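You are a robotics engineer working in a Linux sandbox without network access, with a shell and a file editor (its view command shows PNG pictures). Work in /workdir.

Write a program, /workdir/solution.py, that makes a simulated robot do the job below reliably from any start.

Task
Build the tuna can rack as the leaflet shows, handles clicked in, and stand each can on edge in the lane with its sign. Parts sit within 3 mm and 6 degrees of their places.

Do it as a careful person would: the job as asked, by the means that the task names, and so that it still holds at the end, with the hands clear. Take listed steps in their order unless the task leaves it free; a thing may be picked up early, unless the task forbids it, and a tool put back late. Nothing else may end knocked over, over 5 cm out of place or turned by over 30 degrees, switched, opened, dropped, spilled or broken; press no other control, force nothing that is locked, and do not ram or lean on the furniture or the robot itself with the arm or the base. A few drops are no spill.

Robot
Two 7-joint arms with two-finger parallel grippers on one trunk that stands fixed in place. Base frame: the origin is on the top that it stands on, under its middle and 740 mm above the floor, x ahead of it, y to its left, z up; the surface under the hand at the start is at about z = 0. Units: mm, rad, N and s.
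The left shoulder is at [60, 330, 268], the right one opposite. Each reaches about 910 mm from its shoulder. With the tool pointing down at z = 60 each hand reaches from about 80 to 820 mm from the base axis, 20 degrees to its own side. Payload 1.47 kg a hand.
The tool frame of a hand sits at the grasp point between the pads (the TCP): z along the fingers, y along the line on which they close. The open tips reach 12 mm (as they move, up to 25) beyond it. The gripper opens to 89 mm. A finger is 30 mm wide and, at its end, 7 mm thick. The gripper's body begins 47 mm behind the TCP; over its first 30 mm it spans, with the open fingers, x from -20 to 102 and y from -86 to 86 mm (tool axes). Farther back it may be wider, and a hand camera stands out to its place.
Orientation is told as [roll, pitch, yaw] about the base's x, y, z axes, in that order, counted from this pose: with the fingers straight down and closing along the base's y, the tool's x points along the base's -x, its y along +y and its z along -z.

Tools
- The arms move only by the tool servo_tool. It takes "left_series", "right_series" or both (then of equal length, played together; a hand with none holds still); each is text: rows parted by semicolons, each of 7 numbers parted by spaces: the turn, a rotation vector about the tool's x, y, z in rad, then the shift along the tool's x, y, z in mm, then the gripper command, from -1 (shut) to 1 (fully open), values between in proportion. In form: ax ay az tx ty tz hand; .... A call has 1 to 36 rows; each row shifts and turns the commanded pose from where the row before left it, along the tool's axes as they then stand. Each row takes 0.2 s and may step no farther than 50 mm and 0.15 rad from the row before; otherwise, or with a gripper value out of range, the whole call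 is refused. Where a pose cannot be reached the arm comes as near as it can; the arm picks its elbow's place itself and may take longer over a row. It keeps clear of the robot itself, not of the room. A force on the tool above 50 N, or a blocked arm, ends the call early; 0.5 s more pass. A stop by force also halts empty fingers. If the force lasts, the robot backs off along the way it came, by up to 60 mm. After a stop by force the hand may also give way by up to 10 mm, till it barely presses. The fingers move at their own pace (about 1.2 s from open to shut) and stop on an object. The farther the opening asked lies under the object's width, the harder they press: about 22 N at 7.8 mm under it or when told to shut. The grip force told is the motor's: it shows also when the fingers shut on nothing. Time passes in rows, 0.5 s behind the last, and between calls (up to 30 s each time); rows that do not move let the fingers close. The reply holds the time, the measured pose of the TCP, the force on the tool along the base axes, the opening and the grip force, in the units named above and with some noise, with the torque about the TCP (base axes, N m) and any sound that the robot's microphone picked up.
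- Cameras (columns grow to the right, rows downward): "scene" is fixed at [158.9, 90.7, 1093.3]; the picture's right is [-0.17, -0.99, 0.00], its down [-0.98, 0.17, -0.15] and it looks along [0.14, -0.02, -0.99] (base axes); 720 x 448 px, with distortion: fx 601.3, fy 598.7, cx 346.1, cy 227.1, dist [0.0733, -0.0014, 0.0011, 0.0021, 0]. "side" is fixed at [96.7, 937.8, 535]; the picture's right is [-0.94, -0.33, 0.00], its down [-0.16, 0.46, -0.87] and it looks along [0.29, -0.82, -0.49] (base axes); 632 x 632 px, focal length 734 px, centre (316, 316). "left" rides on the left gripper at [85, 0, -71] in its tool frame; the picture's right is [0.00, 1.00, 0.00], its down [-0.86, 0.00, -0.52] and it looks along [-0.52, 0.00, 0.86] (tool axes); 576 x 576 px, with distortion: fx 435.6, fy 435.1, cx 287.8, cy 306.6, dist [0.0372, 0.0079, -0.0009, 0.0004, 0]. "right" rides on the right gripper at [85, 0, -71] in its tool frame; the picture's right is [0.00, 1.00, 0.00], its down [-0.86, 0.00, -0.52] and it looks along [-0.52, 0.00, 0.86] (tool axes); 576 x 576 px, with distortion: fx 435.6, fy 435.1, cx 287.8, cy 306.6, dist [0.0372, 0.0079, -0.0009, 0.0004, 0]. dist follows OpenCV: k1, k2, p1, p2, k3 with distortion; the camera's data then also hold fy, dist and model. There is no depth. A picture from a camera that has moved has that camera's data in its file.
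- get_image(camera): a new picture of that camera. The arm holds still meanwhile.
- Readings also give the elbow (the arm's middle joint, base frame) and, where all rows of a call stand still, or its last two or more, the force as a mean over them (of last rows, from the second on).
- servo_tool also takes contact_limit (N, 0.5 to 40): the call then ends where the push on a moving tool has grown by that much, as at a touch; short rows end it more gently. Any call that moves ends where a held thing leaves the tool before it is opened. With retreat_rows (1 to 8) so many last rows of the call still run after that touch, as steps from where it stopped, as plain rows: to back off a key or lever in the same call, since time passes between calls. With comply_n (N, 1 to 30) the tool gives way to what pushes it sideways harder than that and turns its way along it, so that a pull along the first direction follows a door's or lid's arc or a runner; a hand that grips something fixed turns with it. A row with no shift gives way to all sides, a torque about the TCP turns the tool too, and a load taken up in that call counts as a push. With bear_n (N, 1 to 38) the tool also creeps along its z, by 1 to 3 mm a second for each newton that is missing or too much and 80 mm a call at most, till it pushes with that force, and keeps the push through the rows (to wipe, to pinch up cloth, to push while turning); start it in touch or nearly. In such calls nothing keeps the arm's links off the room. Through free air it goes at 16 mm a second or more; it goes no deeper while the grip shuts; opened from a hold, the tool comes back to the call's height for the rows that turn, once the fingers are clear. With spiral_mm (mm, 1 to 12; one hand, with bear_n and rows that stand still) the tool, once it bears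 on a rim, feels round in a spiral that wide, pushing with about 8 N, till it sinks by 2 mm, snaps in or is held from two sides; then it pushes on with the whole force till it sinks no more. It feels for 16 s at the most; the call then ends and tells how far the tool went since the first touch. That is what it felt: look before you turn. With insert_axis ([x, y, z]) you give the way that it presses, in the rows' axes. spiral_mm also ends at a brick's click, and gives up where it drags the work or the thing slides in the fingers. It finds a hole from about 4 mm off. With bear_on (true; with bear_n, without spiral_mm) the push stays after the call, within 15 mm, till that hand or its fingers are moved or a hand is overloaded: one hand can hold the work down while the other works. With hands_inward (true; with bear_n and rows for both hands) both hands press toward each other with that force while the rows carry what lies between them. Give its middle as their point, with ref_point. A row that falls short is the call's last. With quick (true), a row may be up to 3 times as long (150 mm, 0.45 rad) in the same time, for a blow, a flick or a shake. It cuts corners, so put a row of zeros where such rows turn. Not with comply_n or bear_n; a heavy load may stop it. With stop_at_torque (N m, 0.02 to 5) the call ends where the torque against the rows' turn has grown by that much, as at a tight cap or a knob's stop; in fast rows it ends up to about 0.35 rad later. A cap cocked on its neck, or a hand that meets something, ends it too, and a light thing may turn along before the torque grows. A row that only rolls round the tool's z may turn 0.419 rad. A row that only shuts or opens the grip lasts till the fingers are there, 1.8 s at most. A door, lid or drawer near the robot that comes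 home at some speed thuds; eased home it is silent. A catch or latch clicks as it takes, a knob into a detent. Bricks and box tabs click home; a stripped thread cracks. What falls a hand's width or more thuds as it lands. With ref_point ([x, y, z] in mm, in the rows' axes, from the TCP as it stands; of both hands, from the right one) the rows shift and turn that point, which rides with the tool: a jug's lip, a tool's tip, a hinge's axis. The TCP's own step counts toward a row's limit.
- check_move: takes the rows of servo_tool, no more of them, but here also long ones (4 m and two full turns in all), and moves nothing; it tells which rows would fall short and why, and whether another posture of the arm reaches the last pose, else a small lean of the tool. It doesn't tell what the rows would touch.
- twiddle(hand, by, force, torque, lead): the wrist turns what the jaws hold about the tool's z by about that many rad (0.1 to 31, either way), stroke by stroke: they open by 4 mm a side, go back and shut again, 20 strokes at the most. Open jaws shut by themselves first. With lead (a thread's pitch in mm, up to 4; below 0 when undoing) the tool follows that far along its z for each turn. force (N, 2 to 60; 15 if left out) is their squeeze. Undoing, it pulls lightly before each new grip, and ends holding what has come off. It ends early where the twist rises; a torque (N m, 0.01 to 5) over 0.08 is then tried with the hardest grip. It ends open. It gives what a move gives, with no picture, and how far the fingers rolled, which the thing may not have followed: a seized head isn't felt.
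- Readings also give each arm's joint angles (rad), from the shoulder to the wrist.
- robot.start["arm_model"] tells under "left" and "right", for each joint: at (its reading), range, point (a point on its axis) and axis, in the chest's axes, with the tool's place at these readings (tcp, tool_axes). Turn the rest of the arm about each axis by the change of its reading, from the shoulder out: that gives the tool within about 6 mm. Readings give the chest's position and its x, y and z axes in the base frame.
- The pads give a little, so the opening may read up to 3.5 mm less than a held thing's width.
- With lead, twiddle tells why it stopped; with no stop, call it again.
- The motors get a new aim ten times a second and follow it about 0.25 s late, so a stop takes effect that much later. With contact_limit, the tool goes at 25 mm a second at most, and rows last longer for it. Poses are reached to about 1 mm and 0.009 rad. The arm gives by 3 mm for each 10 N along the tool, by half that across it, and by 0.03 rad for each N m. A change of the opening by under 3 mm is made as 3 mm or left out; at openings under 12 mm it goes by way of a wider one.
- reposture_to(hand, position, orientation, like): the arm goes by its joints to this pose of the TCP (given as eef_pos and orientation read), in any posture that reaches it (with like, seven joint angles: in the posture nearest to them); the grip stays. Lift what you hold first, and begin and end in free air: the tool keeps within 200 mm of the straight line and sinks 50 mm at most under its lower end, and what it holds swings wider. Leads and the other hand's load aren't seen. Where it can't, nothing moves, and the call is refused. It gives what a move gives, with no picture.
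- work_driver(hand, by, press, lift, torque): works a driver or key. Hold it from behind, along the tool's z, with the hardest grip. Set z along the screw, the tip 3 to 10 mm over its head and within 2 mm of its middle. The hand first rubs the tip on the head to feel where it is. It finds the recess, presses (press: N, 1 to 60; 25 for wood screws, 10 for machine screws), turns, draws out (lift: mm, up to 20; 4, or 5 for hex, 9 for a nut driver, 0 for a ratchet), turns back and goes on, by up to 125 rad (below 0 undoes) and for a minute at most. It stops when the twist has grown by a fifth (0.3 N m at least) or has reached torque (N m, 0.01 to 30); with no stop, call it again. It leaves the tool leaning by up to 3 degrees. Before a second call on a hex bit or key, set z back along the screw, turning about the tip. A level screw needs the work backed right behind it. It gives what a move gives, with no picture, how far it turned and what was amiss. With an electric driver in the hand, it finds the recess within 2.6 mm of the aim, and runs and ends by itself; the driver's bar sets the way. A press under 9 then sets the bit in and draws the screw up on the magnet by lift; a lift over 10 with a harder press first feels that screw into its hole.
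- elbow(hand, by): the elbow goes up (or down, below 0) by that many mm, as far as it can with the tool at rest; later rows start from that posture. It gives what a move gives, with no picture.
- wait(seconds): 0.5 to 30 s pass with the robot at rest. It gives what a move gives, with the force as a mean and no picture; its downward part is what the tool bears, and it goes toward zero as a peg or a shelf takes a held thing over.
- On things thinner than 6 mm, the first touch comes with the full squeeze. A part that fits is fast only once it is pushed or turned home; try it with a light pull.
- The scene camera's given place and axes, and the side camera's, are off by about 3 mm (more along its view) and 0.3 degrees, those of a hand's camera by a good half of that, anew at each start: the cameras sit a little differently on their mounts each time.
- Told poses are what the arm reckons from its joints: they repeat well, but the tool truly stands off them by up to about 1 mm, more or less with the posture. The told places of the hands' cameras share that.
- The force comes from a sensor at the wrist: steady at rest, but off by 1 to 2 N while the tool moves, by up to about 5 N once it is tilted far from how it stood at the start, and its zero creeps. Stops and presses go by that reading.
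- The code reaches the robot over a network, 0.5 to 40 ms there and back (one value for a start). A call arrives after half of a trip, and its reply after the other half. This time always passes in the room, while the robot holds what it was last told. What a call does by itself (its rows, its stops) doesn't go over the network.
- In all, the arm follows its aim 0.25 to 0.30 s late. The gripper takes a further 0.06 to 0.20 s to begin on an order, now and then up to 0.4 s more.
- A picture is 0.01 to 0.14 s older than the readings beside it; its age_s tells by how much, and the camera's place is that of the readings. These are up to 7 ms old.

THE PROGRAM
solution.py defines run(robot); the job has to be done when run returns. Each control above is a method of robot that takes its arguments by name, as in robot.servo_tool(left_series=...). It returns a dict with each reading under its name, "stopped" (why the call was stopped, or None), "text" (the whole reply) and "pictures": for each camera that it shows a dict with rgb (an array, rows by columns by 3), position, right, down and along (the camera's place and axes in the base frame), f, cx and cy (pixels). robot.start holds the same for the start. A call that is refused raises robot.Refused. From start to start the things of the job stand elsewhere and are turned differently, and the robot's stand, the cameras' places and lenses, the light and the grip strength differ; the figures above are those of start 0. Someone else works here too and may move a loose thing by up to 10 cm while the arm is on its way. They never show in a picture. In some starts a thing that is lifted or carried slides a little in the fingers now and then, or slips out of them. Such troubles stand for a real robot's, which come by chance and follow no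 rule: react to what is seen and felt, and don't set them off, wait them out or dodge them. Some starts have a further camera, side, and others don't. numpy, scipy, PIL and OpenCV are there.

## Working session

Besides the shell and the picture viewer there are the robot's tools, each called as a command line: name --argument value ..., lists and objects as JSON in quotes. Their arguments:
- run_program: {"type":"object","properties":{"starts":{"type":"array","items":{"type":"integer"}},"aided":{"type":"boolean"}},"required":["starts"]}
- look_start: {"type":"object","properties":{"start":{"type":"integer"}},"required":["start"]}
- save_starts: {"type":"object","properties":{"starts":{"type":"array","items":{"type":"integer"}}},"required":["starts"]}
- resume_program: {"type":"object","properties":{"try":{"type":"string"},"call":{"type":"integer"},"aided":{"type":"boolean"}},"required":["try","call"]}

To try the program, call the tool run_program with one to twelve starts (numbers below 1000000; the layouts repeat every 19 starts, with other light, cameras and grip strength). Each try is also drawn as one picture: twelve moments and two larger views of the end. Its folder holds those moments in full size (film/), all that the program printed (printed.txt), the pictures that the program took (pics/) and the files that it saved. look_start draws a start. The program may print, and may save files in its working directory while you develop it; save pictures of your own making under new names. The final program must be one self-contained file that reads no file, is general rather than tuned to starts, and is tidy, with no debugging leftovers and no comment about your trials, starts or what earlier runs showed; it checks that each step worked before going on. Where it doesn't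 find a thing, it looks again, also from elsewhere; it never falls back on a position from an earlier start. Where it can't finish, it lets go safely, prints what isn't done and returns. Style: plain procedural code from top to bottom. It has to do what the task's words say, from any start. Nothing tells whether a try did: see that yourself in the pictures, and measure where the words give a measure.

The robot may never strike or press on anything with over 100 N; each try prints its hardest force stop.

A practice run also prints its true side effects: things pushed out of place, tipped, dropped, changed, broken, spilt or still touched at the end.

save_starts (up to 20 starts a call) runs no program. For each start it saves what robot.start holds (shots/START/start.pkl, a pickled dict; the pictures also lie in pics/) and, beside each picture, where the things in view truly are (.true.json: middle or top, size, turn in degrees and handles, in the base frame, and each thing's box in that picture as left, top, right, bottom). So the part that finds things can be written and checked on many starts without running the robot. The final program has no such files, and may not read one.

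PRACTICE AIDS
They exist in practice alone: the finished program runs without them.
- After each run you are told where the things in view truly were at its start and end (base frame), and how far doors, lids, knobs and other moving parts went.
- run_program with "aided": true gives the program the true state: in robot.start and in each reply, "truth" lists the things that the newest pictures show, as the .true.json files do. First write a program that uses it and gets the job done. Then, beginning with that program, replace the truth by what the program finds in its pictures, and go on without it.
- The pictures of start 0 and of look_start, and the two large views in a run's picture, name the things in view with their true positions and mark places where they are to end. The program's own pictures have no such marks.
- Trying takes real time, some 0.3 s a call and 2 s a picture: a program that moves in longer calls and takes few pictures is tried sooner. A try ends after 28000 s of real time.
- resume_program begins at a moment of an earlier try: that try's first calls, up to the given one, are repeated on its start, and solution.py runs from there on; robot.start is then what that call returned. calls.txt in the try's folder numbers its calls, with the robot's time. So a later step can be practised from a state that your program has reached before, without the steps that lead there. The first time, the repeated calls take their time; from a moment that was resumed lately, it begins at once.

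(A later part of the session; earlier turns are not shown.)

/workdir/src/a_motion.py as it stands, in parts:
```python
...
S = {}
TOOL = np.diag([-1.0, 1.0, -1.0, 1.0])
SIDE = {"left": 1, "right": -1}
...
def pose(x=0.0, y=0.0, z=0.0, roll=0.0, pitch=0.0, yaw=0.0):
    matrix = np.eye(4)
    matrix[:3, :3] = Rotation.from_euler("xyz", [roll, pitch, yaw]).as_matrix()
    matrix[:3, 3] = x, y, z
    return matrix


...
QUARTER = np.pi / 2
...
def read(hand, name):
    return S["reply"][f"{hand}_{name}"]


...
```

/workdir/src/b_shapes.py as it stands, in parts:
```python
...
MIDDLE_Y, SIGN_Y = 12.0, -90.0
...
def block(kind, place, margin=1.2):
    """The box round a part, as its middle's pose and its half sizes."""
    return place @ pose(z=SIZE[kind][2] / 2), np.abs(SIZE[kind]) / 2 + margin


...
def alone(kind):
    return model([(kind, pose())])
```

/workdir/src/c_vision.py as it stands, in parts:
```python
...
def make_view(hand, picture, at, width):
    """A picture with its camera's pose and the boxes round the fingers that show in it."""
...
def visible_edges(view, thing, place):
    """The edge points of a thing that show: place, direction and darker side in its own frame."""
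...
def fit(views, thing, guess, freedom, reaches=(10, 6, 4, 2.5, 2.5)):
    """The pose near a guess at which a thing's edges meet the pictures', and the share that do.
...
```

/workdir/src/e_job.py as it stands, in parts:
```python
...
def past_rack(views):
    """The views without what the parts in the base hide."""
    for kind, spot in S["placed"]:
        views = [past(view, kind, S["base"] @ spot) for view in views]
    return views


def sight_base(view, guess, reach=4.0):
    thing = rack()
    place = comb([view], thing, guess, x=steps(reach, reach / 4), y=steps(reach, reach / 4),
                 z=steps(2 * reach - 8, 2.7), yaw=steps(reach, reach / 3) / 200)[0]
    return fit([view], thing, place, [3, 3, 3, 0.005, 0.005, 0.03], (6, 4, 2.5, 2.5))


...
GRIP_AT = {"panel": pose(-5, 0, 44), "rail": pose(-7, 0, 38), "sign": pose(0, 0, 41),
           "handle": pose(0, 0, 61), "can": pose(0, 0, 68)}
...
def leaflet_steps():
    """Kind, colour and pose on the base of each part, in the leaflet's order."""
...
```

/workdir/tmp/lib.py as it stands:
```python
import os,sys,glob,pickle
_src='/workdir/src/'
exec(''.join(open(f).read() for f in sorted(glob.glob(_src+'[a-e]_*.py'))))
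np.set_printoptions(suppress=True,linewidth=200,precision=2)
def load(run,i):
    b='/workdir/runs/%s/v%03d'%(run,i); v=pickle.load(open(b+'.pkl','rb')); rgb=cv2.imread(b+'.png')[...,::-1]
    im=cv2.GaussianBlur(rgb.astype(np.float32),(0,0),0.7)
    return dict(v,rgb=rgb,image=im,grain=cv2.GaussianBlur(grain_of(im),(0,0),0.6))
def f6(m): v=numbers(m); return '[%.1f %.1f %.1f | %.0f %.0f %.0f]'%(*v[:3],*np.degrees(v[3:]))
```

```bash
cd /workdir; ls runs/033_start200 runs/033_start200/film; ls runs/033_start200/pics | head -5; ls runs/033_start200/pics | wc -l; sed -n '1,4p;60,64p' runs/033_start200/calls.txt | cut -c1-260; for s in runs/033_*; do echo $s $(grep -ci snap $s/calls.txt) $(grep -ci thud $s/calls.txt); done | tr '\n' ';'
```

```text
runs/033_start200:
calls.txt
film
film.png
pics
printed.txt
solution.py

runs/033_start200/film:
00_0s.png
01_49s.png
02_72s.png
03_108s.png
04_155s.png
05_219s.png
06_297s.png
07_410s.png
08_597s.png
09_775s.png
10_861s.png
11_979s.png
000_left.json
000_left.png
000_right.json
000_right.png
000_scene.json
136
1 1.9 s reposture_to
2 3.1 s servo_tool
3 8.2 s reposture_to
4 9.4 s servo_tool
60 95.6 s servo_tool
61 97.5 s reposture_to
62 98.9 s servo_tool
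63 98.9 s check_move
64 100.1 s servo_tool
runs/033_start200 0 0;runs/033_start201 0 0;runs/033_start202 0 0;runs/033_start203 0 0;runs/033_start204 0 0;runs/033_start205 0 0;runs/033_start206 0 0;runs/033_start207 0 0;runs/033_start208 0 0;runs/033_start209 0 0;runs/033_start210 0 0;runs/033_start211 0 0;
```

View /workdir/runs/033_start202/film.png

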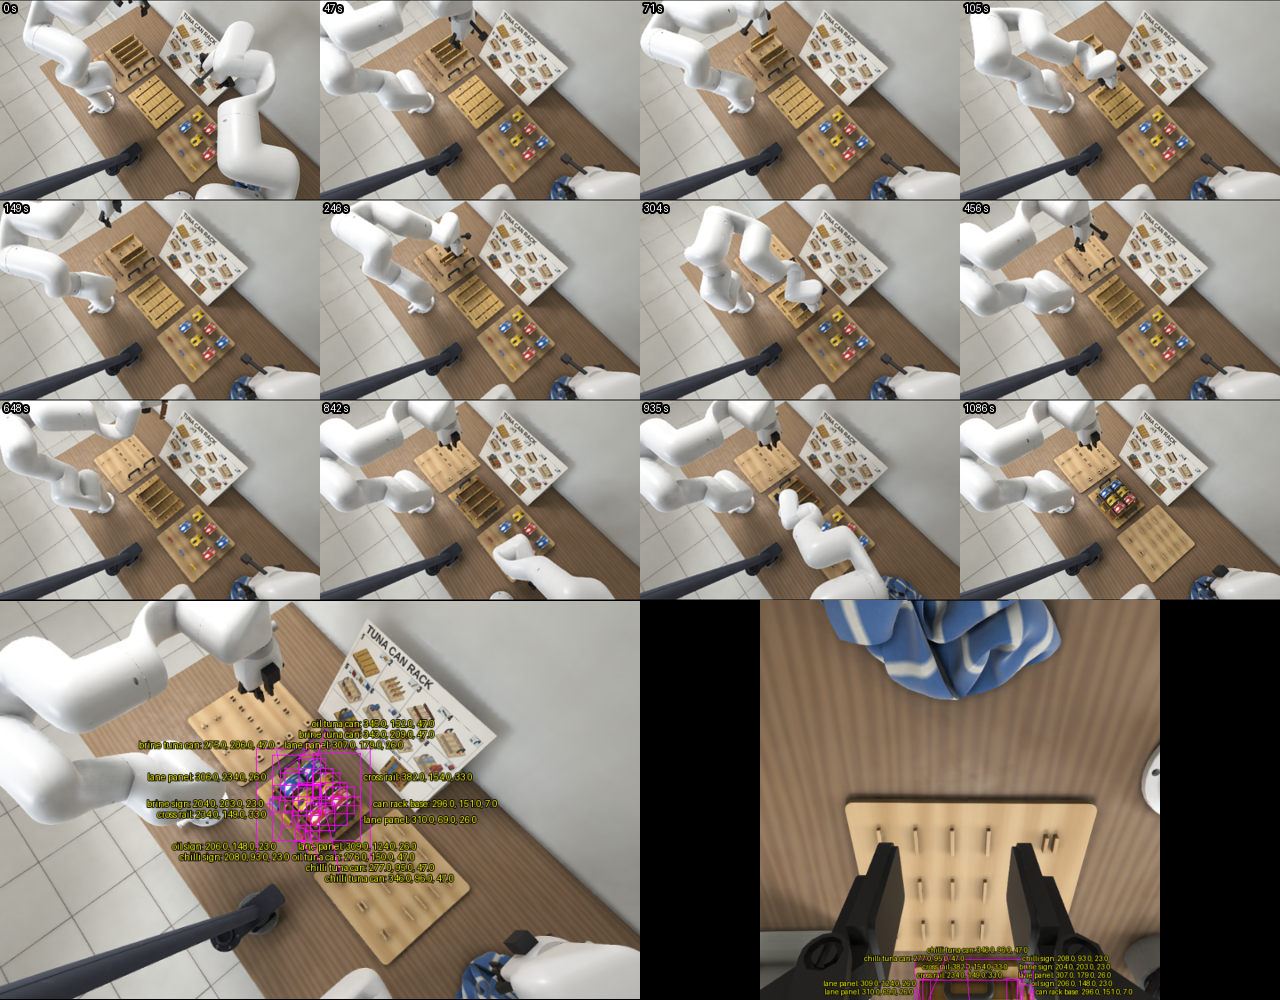

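```bash
cd /workdir && cat runs/033_start200/pics/010_*.json | head -c 700; echo; cat > tmp/t27.py <<'E'
exec(open('/workdir/tmp/lib.py').read())
import json
END={200:(257,47,160),201:(288,101,-90),202:(296,151,-88),203:(337,52,-90),204:(300,100,-88),205:(292,88,-95),206:(289,98,-92),207:(365,59,-13),208:(245,104,92),209:(301,102,-19),210:(291,117,-90),211:(249,89,-86)}
S.update(mount={h:pose() for h in SIDE})
crops=[]
for st,(x,y,a) in END.items():
    fs=sorted(glob.glob(f'/workdir/runs/033_start{st}/pics/*.json'))[4:]; J=[json.load(open(f)) for f in fs]
    zs=''.join('F' if abs(j['position'][2]-351)<4 else 'S' if abs(j['position'][2]-411)<4 else 'B' if abs(j['position'][2]-371)<4 else '.' for j in J)
    base=pose(x,y,14,yaw=np.radians(a)); S['placed']=[(k,p) for k,c,p in leaflet_steps() if k not in('handle','can')]
    out={-111:[],111:[]}
    for f,j in list(zip(fs,J))[-22:]:
        if norm(np.array(j['position'][:2])-(x,y))>190: continue
        pic=dict(j,rgb=cv2.imread(f[:-4]+'png')[...,::-1]); cam=pose(*j['position']); cam[:3,:3]=np.array([j['right'],j['down'],j['along']]).T
        tool=np.eye(4); tool[:3,:3]=np.array([[0,1,0],[-.856,0,-.517],[-.517,0,.856]]).T; tool[:3,3]=85,0,-71
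        at=cam@inv(tool)@TOOL; v=make_view('right',pic,at,38); v['blocks'].append(block('can',at@inv(GRIP_AT['can']),3))
        b,sh=sight_base(v,base)
        if sh<0.4: continue
        for hx in out:
            g=b@pose(hx,MIDDLE_Y,-9,yaw=QUARTER); w=past_rack([v])[0] if S.update(base=b) is None else 0
            if len(visible_edges(w,alone('handle'),g)[0])<45: continue
            p,s=fit([w],alone('handle'),g,[.3,.3,4,.01,.01,.005],(8,5,3,2.5))
            if s>0.4: out[hx].append(round(float((inv(g)@p)[2,3]),1))
    print(st,zs,*[(len(o),float(np.median(o)) if o else None) for o in out.values()])
    crops.append(sorted(glob.glob(f'/workdir/runs/033_start{st}/film/*'))[-1])
print(cv2.imread(crops[0]).shape)
E
timeout 400 python3 tmp/t27.py
```

```text
200 B......SS......SS....FFFBFFFSS...SS.......SS.................... (5, -1.2) (4, -1.2000000000000002)
201 B......SS.................SS.SS..SS.................. (2, -2.0) (3, -2.5)
202 B......SS.....FFFSS........FFFSS..SS..FFF....SS.......SS...SS.................. (4, -0.95) (4, -1.55)
203 B......SS..................SS........SSSS..SS........ (4, -1.25) (7, -0.8)
204 B......SS..................SS.................. (4, -1.2) (5, -1.2)
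205 B......SS.......................SS.................. (4, -1.4) (4, -1.5)
206 B......SS...........................SS.................... (4, -1.3) (5, -1.7)
207 B......SS..........................SS.................. (4, -1.15) (4, -1.25)
208 B......SS......SS............SS.SS..............B..... (5, -1.7) (5, -0.8)
209 B......SS..................SS.................. (4, -1.0) (4, -1.2999999999999998)
210 B......SS......SSSS..SS...SS.......SS.................. (2, -3.65) (3, -2.3)
211 B......SS......................SS.................... (3, -1.0) (5, -1.8)
(400, 640, 3)cat: 'runs/033_start200/pics/010_*.json': No such file or directory
```

```bash
cd /workdir && python3 - <<'E'
import glob,json,cv2,numpy as np
def pics(st):
    fs=sorted(glob.glob(f'/workdir/runs/033_start{st}/pics/*.json')); return [(f,json.load(open(f))) for f in fs if '/000_' not in f]
tiles=[]
for st in (200,202):
    P=[(f,j) for f,j in pics(st) if abs(j['position'][2]-351)<4]
    for f,j in P[::3]:
        im=cv2.resize(cv2.imread(f[:-4]+'png'),(300,300),interpolation=cv2.INTER_AREA); cv2.putText(im,f'{st} {f.split("/")[-1][:3]}',(4,16),0,.5,(0,255,255),1); tiles.append(im)
top=np.hstack(tiles[:5])
ends=[]
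for st in range(200,212):
    f=[f for f,j in pics(st)][-1]; im=cv2.resize(cv2.imread(f[:-4]+'png'),(250,250),interpolation=cv2.INTER_AREA); cv2.putText(im,str(st),(4,16),0,.5,(0,255,255),1); ends.append(im)
cv2.imwrite('tmp/m.png',np.vstack([top,np.hstack(ends[:6]),np.hstack(ends[6:])]))
E
```

```text
(no output)
```

View /workdir/tmp/m.png

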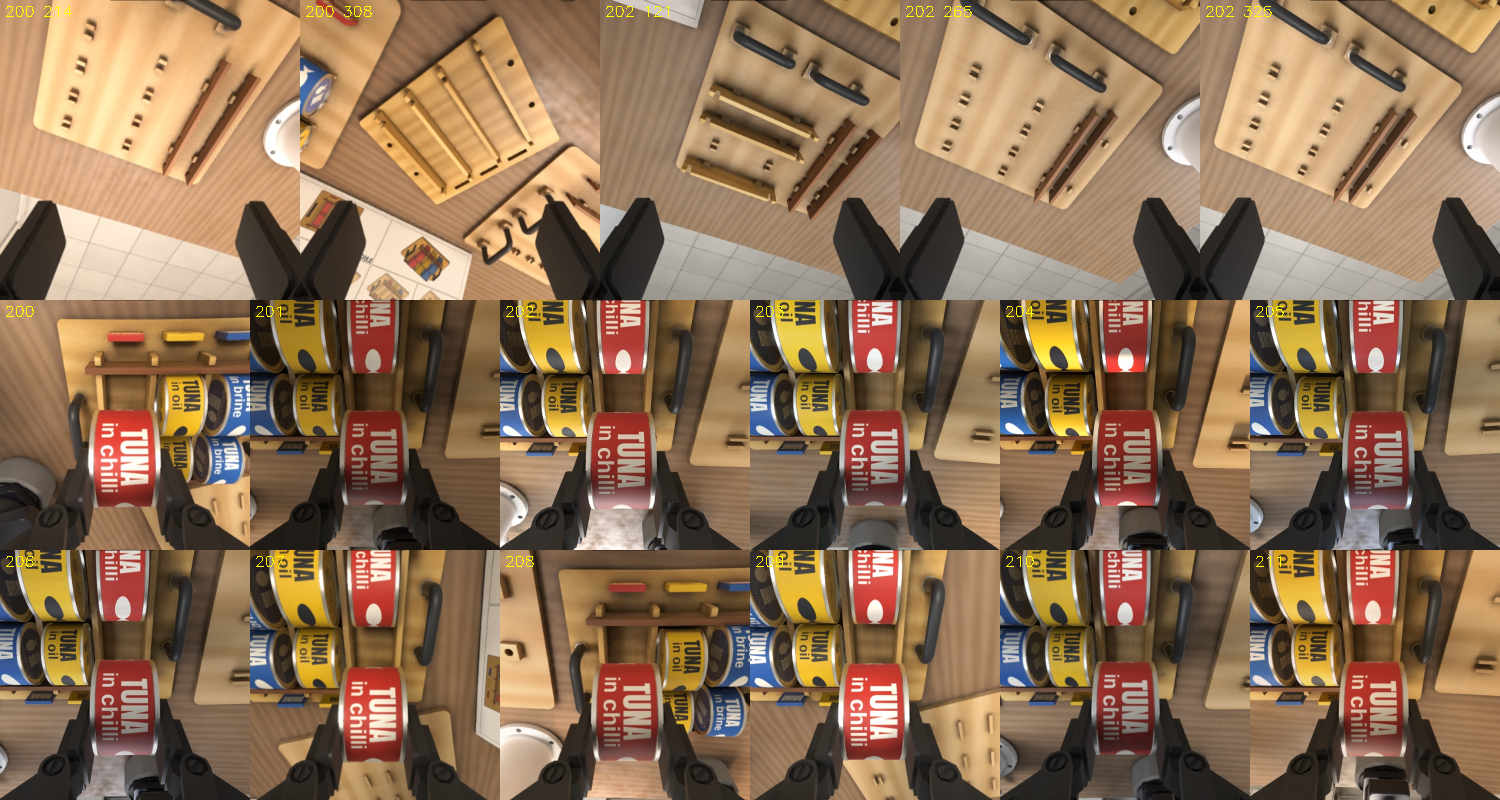

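run_program --starts '[212,213,214,215,216,217,218]'

```text
start 212: the program ran to its end; ended at 666 s after 528 calls; force stops 0; side effects: none; picture: runs/034_start212/film.png
truly, at the start (base frame, mm): can rack base middle [286.0, 46.0, 7.0], turned -86.0 degrees; lane panel middle [416.0, 457.0, 30.0], turned 2.0 degrees; lane panel middle [417.0, 412.0, 30.0], turned 2.0 degrees; lane panel middle [418.0, 367.0, 30.0], turned 2.0 degrees; lane panel middle [420.0, 322.0, 30.0], turned 2.0 degrees; cross rail middle [293.0, 374.0, 27.0], turned -88.0 degrees; cross rail middle [248.0, 373.0, 27.0], turned -88.0 degrees; brine sign middle [265.0, -250.0, 28.0], turned -90.0 degrees; brine tuna can middle [456.0, -335.0, 43.0], turned 180.0 degrees; brine tuna can middle [366.0, -165.0, 43.0], turned -180.0 degrees; oil sign middle [265.0, -335.0, 28.0], turned -90.0 degrees; oil tuna can middle [456.0, -165.0, 43.0], turned 180.0 degrees; oil tuna can middle [366.0, -250.0, 43.0], turned -180.0 degrees; chilli sign middle [265.0, -165.0, 28.0], turned -90.0 degrees; chilli tuna can middle [456.0, -250.0, 43.0], turned 180.0 degrees; chilli tuna can middle [366.0, -335.0, 43.0], turned -180.0 degrees
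truly, at the end (base frame, mm): can rack base middle [288.0, 47.0, 7.0], turned -86.0 degrees; lane panel middle [306.0, -35.0, 26.0], turned 4.0 degrees; lane panel middle [302.0, 20.0, 26.0], turned 4.0 degrees; lane panel middle [294.0, 130.0, 26.0], turned 4.0 degrees; lane panel middle [298.0, 75.0, 26.0], turned 4.0 degrees; cross rail middle [226.0, 42.0, 33.0], turned -86.0 degrees; cross rail middle [374.0, 52.0, 33.0], turned 94.0 degrees; brine sign middle [195.0, 96.0, 23.0], turned 94.0 degrees; brine tuna can middle [264.0, 101.0, 47.0], turned -176.0 degrees; brine tuna can middle [333.0, 106.0, 47.0], turned -176.0 degrees; oil sign middle [198.0, 41.0, 23.0], turned 94.0 degrees; oil tuna can middle [268.0, 46.0, 47.0], turned -176.0 degrees; oil tuna can middle [336.0, 50.0, 47.0], turned -176.0 degrees; chilli sign middle [202.0, -14.0, 23.0], turned -86.0 degrees; chilli tuna can middle [341.0, -5.0, 47.0], turned -176.0 degrees; chilli tuna can middle [272.0, -10.0, 47.0], turned -176.0 degrees
The rack is built and filled.

start 213: the program ran to its end; ended at 665 s after 503 calls; force stops 0; side effects: none; picture: runs/034_start213/film.png
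truly, at the start (base frame, mm): can rack base middle [293.0, 156.0, 7.0], turned 171.0 degrees; lane panel middle [415.0, 560.0, 30.0], turned 0.0 degrees; lane panel middle [415.0, 515.0, 30.0], turned 0.0 degrees; lane panel middle [415.0, 470.0, 30.0], turned 0.0 degrees; lane panel middle [415.0, 425.0, 30.0], turned 0.0 degrees; cross rail middle [290.0, 480.0, 27.0], turned -90.0 degrees; cross rail middle [245.0, 480.0, 27.0], turned -90.0 degrees; brine sign middle [265.0, -141.0, 28.0], turned -90.0 degrees; brine tuna can middle [456.0, -225.0, 43.0], turned -180.0 degrees; brine tuna can middle [365.0, -55.0, 43.0], turned -180.0 degrees; oil sign middle [265.0, -226.0, 28.0], turned -90.0 degrees; oil tuna can middle [455.0, -55.0, 43.0], turned -180.0 degrees; oil tuna can middle [366.0, -140.0, 43.0], turned -180.0 degrees; chilli sign middle [264.0, -56.0, 28.0], turned -90.0 degrees; chilli tuna can middle [456.0, -140.0, 43.0], turned -180.0 degrees; chilli tuna can middle [366.0, -225.0, 43.0], turned -180.0 degrees
truly, at the end (base frame, mm): can rack base middle [291.0, 157.0, 7.0], turned 172.0 degrees; lane panel middle [371.0, 134.0, 26.0], turned -98.0 degrees; lane panel middle [207.0, 157.0, 26.0], turned -98.0 degrees; lane panel middle [262.0, 149.0, 26.0], turned -98.0 degrees; lane panel middle [316.0, 141.0, 26.0], turned -98.0 degrees; cross rail middle [279.0, 72.0, 33.0], turned 172.0 degrees; cross rail middle [299.0, 218.0, 33.0], turned 172.0 degrees; brine sign middle [358.0, 238.0, 23.0], turned -8.0 degrees; brine tuna can middle [340.0, 106.0, 47.0], turned -98.0 degrees; brine tuna can middle [350.0, 173.0, 47.0], turned -98.0 degrees; oil sign middle [304.0, 246.0, 23.0], turned -8.0 degrees; oil tuna can middle [294.0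, 181.0, 47.0], turned -98.0 degrees; oil tuna can middle [285.0, 112.0, 47.0], turned -98.0 degrees; chilli sign middle [249.0, 253.0, 23.0], turned -8.0 degrees; chilli tuna can middle [238.0, 189.0, 47.0], turned -98.0 degrees; chilli tuna can middle [230.0, 121.0, 47.0], turned -98.0 degrees
The rack is built and filled.

start 214: the program ran to its end; ended at 769 s after 628 calls; force stops 0; side effects: none; picture: runs/034_start214/film.png
truly, at the start (base frame, mm): can rack base middle [246.0, 101.0, 7.0], turned -89.0 degrees; lane panel middle [365.0, 510.0, 30.0], turned 0.0 degrees; lane panel middle [365.0, 465.0, 30.0], turned 0.0 degrees; lane panel middle [365.0, 420.0, 30.0], turned 0.0 degrees; lane panel middle [365.0, 375.0, 30.0], turned 0.0 degrees; cross rail middle [240.0, 430.0, 27.0], turned -90.0 degrees; cross rail middle [195.0, 430.0, 27.0], turned -90.0 degrees; brine sign middle [215.0, -200.0, 28.0], turned -90.0 degrees; brine tuna can middle [406.0, -285.0, 43.0], turned 180.0 degrees; brine tuna can middle [316.0, -115.0, 43.0], turned -180.0 degrees; oil sign middle [215.0, -285.0, 28.0], turned -90.0 degrees; oil tuna can middle [406.0, -115.0, 43.0], turned 180.0 degrees; oil tuna can middle [316.0, -200.0, 43.0], turned -180.0 degrees; chilli sign middle [215.0, -115.0, 28.0], turned -90.0 degrees; chilli tuna can middle [406.0, -200.0, 43.0], turned 180.0 degrees; chilli tuna can middle [316.0, -285.0, 43.0], turned -180.0 degrees
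truly, at the end (base frame, mm): can rack base middle [251.0, 103.0, 7.0], turned -89.0 degrees; lane panel middle [265.0, 21.0, 26.0], turned -178.0 degrees; lane panel middle [264.0, 76.0, 26.0], turned 2.0 degrees; lane panel middle [261.0, 186.0, 26.0], turned 2.0 degrees; lane panel middle [262.0, 131.0, 26.0], turned 2.0 degrees; cross rail middle [337.0, 106.0, 33.0], turned 92.0 degrees; cross rail middle [189.0, 102.0, 33.0], turned 92.0 degrees; brine sign middle [160.0, 156.0, 23.0], turned 91.0 degrees; brine tuna can middle [230.0, 159.0, 47.0], turned -178.0 degrees; brine tuna can middle [299.0, 161.0, 47.0], turned -178.0 degrees; oil sign middle [161.0, 101.0, 23.0], turned 91.0 degrees; oil tuna can middle [231.0, 103.0, 47.0], turned -179.0 degrees; oil tuna can middle [300.0, 104.0, 47.0], turned -179.0 degrees; chilli sign middle [163.0, 46.0, 23.0], turned -89.0 degrees; chilli tuna can middle [234.0, 46.0, 47.0], turned -179.0 degrees; chilli tuna can middle [302.0, 48.0, 47.0], turned -179.0 degrees
The rack is built and filled.

start 215: the program ran to its end; ended at 883 s after 731 calls; force stops 0; side effects: none; picture: runs/034_start215/film.png
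truly, at the start (base frame, mm): can rack base middle [312.0, 84.0, 7.0], turned -5.0 degrees; lane panel middle [365.0, 500.0, 30.0], turned -2.0 degrees; lane panel middle [364.0, 455.0, 30.0], turned -2.0 degrees; lane panel middle [362.0, 411.0, 30.0], turned -2.0 degrees; lane panel middle [361.0, 366.0, 30.0], turned -2.0 degrees; cross rail middle [238.0, 424.0, 27.0], turned -92.0 degrees; cross rail middle [193.0, 426.0, 27.0], turned -92.0 degrees; brine sign middle [217.0, -202.0, 28.0], turned -91.0 degrees; brine tuna can middle [407.0, -289.0, 43.0], turned 179.0 degrees; brine tuna can middle [319.0, -118.0, 43.0], turned 179.0 degrees; oil sign middle [216.0, -287.0, 28.0], turned -91.0 degrees; oil tuna can middle [409.0, -119.0, 43.0], turned 179.0 degrees; oil tuna can middle [318.0, -203.0, 43.0], turned 179.0 degrees; chilli sign middle [218.0, -117.0, 28.0], turned -91.0 degrees; chilli tuna can middle [408.0, -204.0, 43.0], turned 179.0 degrees; chilli tuna can middle [317.0, -288.0, 43.0], turned 179.0 degrees
truly, at the end (base frame, mm): can rack base middle [312.0, 82.0, 7.0], turned -6.0 degrees; lane panel middle [395.0, 86.0, 26.0], turned -96.0 degrees; lane panel middle [286.0, 97.0, 26.0], turned -96.0 degrees; lane panel middle [231.0, 102.0, 26.0], turned -96.0 degrees; lane panel middle [340.0, 92.0, 26.0], turned -96.0 degrees; cross rail middle [320.0, 168.0, 33.0], turned 174.0 degrees; cross rail middle [306.0, 21.0, 33.0], turned -6.0 degrees; brine sign middle [248.0, -2.0, 23.0], turned -6.0 degrees; brine tuna can middle [254.0, 66.0, 47.0], turned -96.0 degrees; brine tuna can middle [261.0, 137.0, 47.0], turned -96.0 degrees; oil sign middle [303.0, -7.0, 23.0], turned 174.0 degrees; oil tuna can middle [310.0, 63.0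, 47.0], turned -96.0 degrees; oil tuna can middle [316.0, 131.0, 47.0], turned -96.0 degrees; chilli sign middle [357.0, -13.0, 23.0], turned -6.0 degrees; chilli tuna can middle [365.0, 56.0, 47.0], turned -96.0 degrees; chilli tuna can middle [372.0, 126.0, 47.0], turned -96.0 degrees
The rack is built and filled.

start 216: the program ran to its end; ended at 687 s after 557 calls; force stops 0; side effects: none; picture: runs/034_start216/film.png
truly, at the start (base frame, mm): can rack base middle [260.0, 100.0, 7.0], turned -5.0 degrees; lane panel middle [343.0, 503.0, 30.0], turned 3.0 degrees; lane panel middle [346.0, 458.0, 30.0], turned 3.0 degrees; lane panel middle [348.0, 413.0, 30.0], turned 3.0 degrees; lane panel middle [351.0, 368.0, 30.0], turned 3.0 degrees; cross rail middle [223.0, 416.0, 27.0], turned -87.0 degrees; cross rail middle [178.0, 414.0, 27.0], turned -87.0 degrees; brine sign middle [220.0, -188.0, 28.0], turned -90.0 degrees; brine tuna can middle [411.0, -272.0, 43.0], turned -180.0 degrees; brine tuna can middle [321.0, -103.0, 43.0], turned -180.0 degrees; oil sign middle [220.0, -273.0, 28.0], turned -90.0 degrees; oil tuna can middle [411.0, -102.0, 43.0], turned -180.0 degrees; oil tuna can middle [321.0, -188.0, 43.0], turned -180.0 degrees; chilli sign middle [220.0, -103.0, 28.0], turned -90.0 degrees; chilli tuna can middle [411.0, -187.0, 43.0], turned -180.0 degrees; chilli tuna can middle [321.0, -273.0, 43.0], turned -180.0 degrees
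truly, at the end (base frame, mm): can rack base middle [259.0, 100.0, 7.0], turned -6.0 degrees; lane panel middle [342.0, 104.0, 26.0], turned -95.0 degrees; lane panel middle [287.0, 109.0, 26.0], turned -95.0 degrees; lane panel middle [178.0, 120.0, 26.0], turned -95.0 degrees; lane panel middle [233.0, 114.0, 26.0], turned -95.0 degrees; cross rail middle [267.0, 185.0, 33.0], turned 174.0 degrees; cross rail middle [253.0, 38.0, 33.0], turned -6.0 degrees; brine sign middle [195.0, 15.0, 23.0], turned -6.0 degrees; brine tuna can middle [201.0, 86.0, 47.0], turned -95.0 degrees; brine tuna can middle [208.0, 153.0, 47.0], turned -96.0 degrees; oil sign middle [250.0, 10.0, 23.0], turned 175.0 degrees; oil tuna can middle [257.0, 80.0, 47.0], turned -96.0 degrees; oil tuna can middle [263.0, 148.0, 47.0], turned -96.0 degrees; chilli sign middle [304.0, 5.0, 23.0], turned -5.0 degrees; chilli tuna can middle [313.0, 74.0, 47.0], turned -96.0 degrees; chilli tuna can middle [319.0, 142.0, 47.0], turned -96.0 degrees
The rack is built and filled.

start 217: the program ran to its end; ended at 666 s after 517 calls; force stops 0; side effects: none; picture: runs/034_start217/film.png
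truly, at the start (base frame, mm): can rack base middle [342.0, 111.0, 7.0], turned -94.0 degrees; lane panel middle [415.0, 510.0, 30.0], turned 0.0 degrees; lane panel middle [415.0, 465.0, 30.0], turned 0.0 degrees; lane panel middle [415.0, 420.0, 30.0], turned 0.0 degrees; lane panel middle [415.0, 375.0, 30.0], turned 0.0 degrees; cross rail middle [290.0, 430.0, 27.0], turned -90.0 degrees; cross rail middle [245.0, 430.0, 27.0], turned -90.0 degrees; brine sign middle [265.0, -200.0, 28.0], turned -90.0 degrees; brine tuna can middle [456.0, -285.0, 43.0], turned -180.0 degrees; brine tuna can middle [366.0, -115.0, 43.0], turned -180.0 degrees; oil sign middle [265.0, -285.0, 28.0], turned -90.0 degrees; oil tuna can middle [456.0, -115.0, 43.0], turned -180.0 degrees; oil tuna can middle [366.0, -200.0, 43.0], turned -180.0 degrees; chilli sign middle [265.0, -115.0, 28.0], turned -90.0 degrees; chilli tuna can middle [456.0, -200.0, 43.0], turned -180.0 degrees; chilli tuna can middle [366.0, -285.0, 43.0], turned -180.0 degrees
truly, at the end (base frame, mm): can rack base middle [346.0, 110.0, 7.0], turned -94.0 degrees; lane panel middle [352.0, 27.0, 26.0], turned -4.0 degrees; lane panel middle [356.0, 82.0, 26.0], turned -4.0 degrees; lane panel middle [363.0, 192.0, 26.0], turned -4.0 degrees; lane panel middle [359.0, 137.0, 26.0], turned -4.0 degrees; cross rail middle [431.0, 105.0, 33.0], turned -94.0 degrees; cross rail middle [283.0, 114.0, 33.0], turned 86.0 degrees; brine sign middle [260.0, 171.0, 23.0], turned -94.0 degrees; brine tuna can middle [329.0, 168.0, 47.0], turned 176.0 degrees; brine tuna can middle [398.0, 164.0, 47.0], turned 176.0 degrees; oil sign middle [256.0, 116.0, 23.0], turned 86.0 degrees; oil tuna can middle [322.0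, 112.0, 47.0], turned 176.0 degrees; oil tuna can middle [394.0, 108.0, 47.0], turned 177.0 degrees; chilli sign middle [252.0, 61.0, 23.0], turned -94.0 degrees; chilli tuna can middle [323.0, 56.0, 47.0], turned 176.0 degrees; chilli tuna can middle [391.0, 51.0, 47.0], turned 177.0 degrees
The rack is built and filled.

start 218: the program ran to its end; ended at 699 s after 545 calls; force stops 0; side effects: none; picture: runs/034_start218/film.png
truly, at the start (base frame, mm): can rack base middle [335.0, 152.0, 7.0], turned -90.0 degrees; lane panel middle [415.0, 560.0, 30.0], turned 0.0 degrees; lane panel middle [415.0, 515.0, 30.0], turned 0.0 degrees; lane panel middle [415.0, 470.0, 30.0], turned 0.0 degrees; lane panel middle [415.0, 425.0, 30.0], turned 0.0 degrees; cross rail middle [290.0, 480.0, 27.0], turned -90.0 degrees; cross rail middle [245.0, 480.0, 27.0], turned -90.0 degrees; brine sign middle [252.0, -135.0, 28.0], turned -94.0 degrees; brine tuna can middle [437.0, -231.0, 43.0], turned 176.0 degrees; brine tuna can middle [358.0, -56.0, 43.0], turned 176.0 degrees; oil sign middle [247.0, -219.0, 28.0], turned -94.0 degrees; oil tuna can middle [448.0, -61.0, 43.0], turned 176.0 degrees; oil tuna can middle [353.0, -141.0, 43.0], turned 176.0 degrees; chilli sign middle [257.0, -50.0, 28.0], turned -94.0 degrees; chilli tuna can middle [442.0, -146.0, 43.0], turned 176.0 degrees; chilli tuna can middle [347.0, -226.0, 43.0], turned 176.0 degrees
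truly, at the end (base frame, mm): can rack base middle [338.0, 153.0, 7.0], turned -89.0 degrees; lane panel middle [351.0, 70.0, 26.0], turned -179.0 degrees; lane panel middle [350.0, 125.0, 26.0], turned 1.0 degrees; lane panel middle [350.0, 180.0, 26.0], turned 1.0 degrees; lane panel middle [349.0, 235.0, 26.0], turned 0.0 degrees; cross rail middle [424.0, 153.0, 33.0], turned -90.0 degrees; cross rail middle [276.0, 152.0, 33.0], turned -90.0 degrees; brine sign middle [248.0, 207.0, 23.0], turned -89.0 degrees; brine tuna can middle [386.0, 209.0, 47.0], turned -179.0 degrees; brine tuna can middle [318.0, 209.0, 47.0], turned -179.0 degrees; oil sign middle [248.0, 152.0, 23.0], turned 91.0 degrees; oil tuna can middle [317.0, 153.0, 47.0], turned -179.0 degrees; oil tuna can middle [386.0, 154.0, 47.0], turned -179.0 degrees; chilli sign middle [249.0, 97.0, 23.0], turned -89.0 degrees; chilli tuna can middle [319.0, 97.0, 47.0], turned -180.0 degrees; chilli tuna can middle [387.0, 98.0, 47.0], turned -179.0 degrees
The rack is built and filled.
```

```bash
cd /workdir && sed -i 's/^END=.*/END={212:(288,47,-86),213:(291,157,172),214:(251,103,-89),215:(312,82,-6),216:(259,100,-6),217:(346,110,-94),218:(338,153,-89)}/; s/033_/034_/g' tmp/t27.py && timeout 400 python3 tmp/t27.py; cmp solution.py runs/034_start218/solution.py && cmp solution.py runs/033_start200/solution.py && echo same; grep -n "^\s*#" solution.py | grep -v -- '------'; grep -c "open(\|truth\|pickle\|imwrite" solution.py; python3 - <<'E'
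import glob,cv2,numpy as np
T=[]
for d in sorted(glob.glob('/workdir/runs/03[34]_start*')):
    im=cv2.imread(sorted(glob.glob(d+'/film/*'))[-1])[60:340,170:510].copy(); cv2.putText(im,d[-3:],(4,16),0,.5,(0,255,255),1); T.append(im)
T.append(0*T[0]); cv2.imwrite('/workdir/tmp/m.png',np.vstack([np.hstack(T[i:i+5]) for i in range(0,20,5)]))
E
```

```text
212 B......SS..................SS.................. (3, -1.0) (4, -2.1)
213 B......SS..................SS.................. (4, -0.9) (4, -0.9)
214 B......SS......SS..................SS.................. (4, -1.05) (4, -1.7)
215 B......SS........................SS.................... (4, -1.25) (4, -1.05)
216 B......SS...........SS.......SS.................. (3, -4.5) (3, -1.9)
217 B......SS..................SS.................. (4, -1.2) (4, -1.9)
218 B......SS......SS............SS.................. (4, -0.75) (4, -1.5)
(400, 640, 3)
same
231:# A shape is a table of edge points. A row holds the point, the edge's direction, the normals of the two
232:# faces that meet there, a radius (for the outline of something round, whose axis the point lies on)
233:# and whether the second face looks to the darker side (1), to the lighter (-1) or to either (0).
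0
```

View /workdir/tmp/m.png

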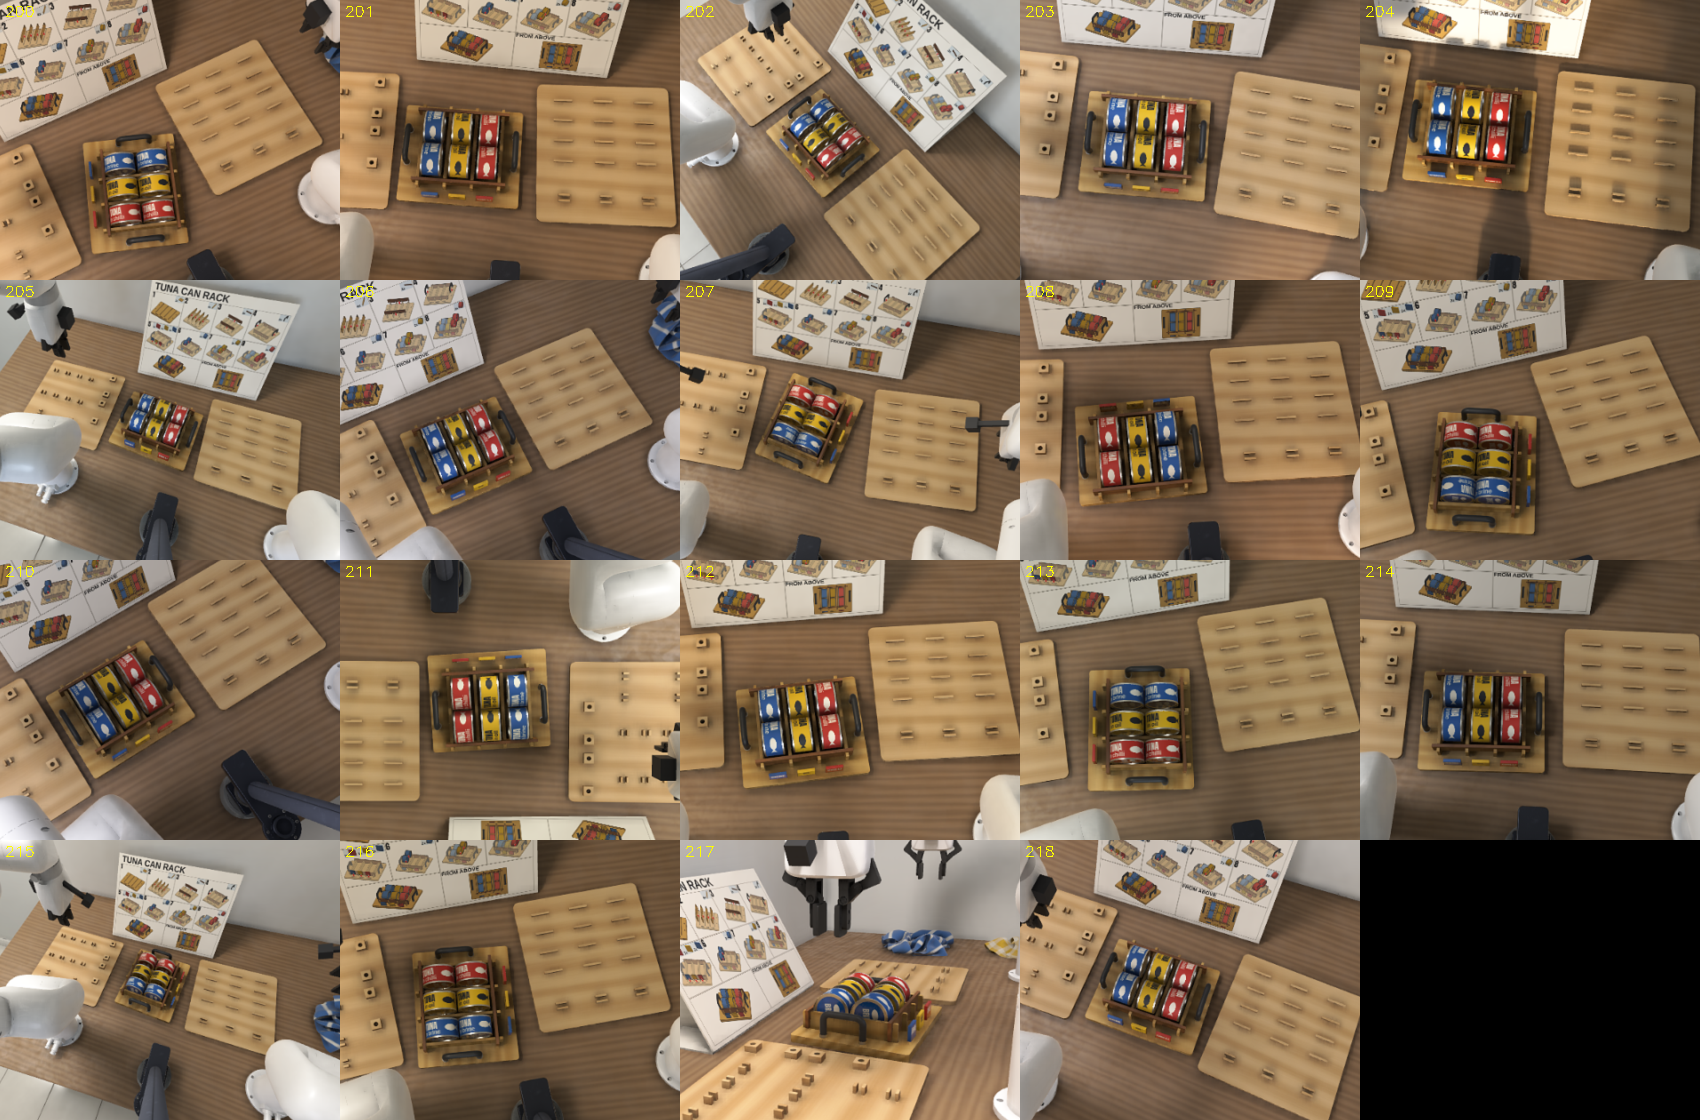

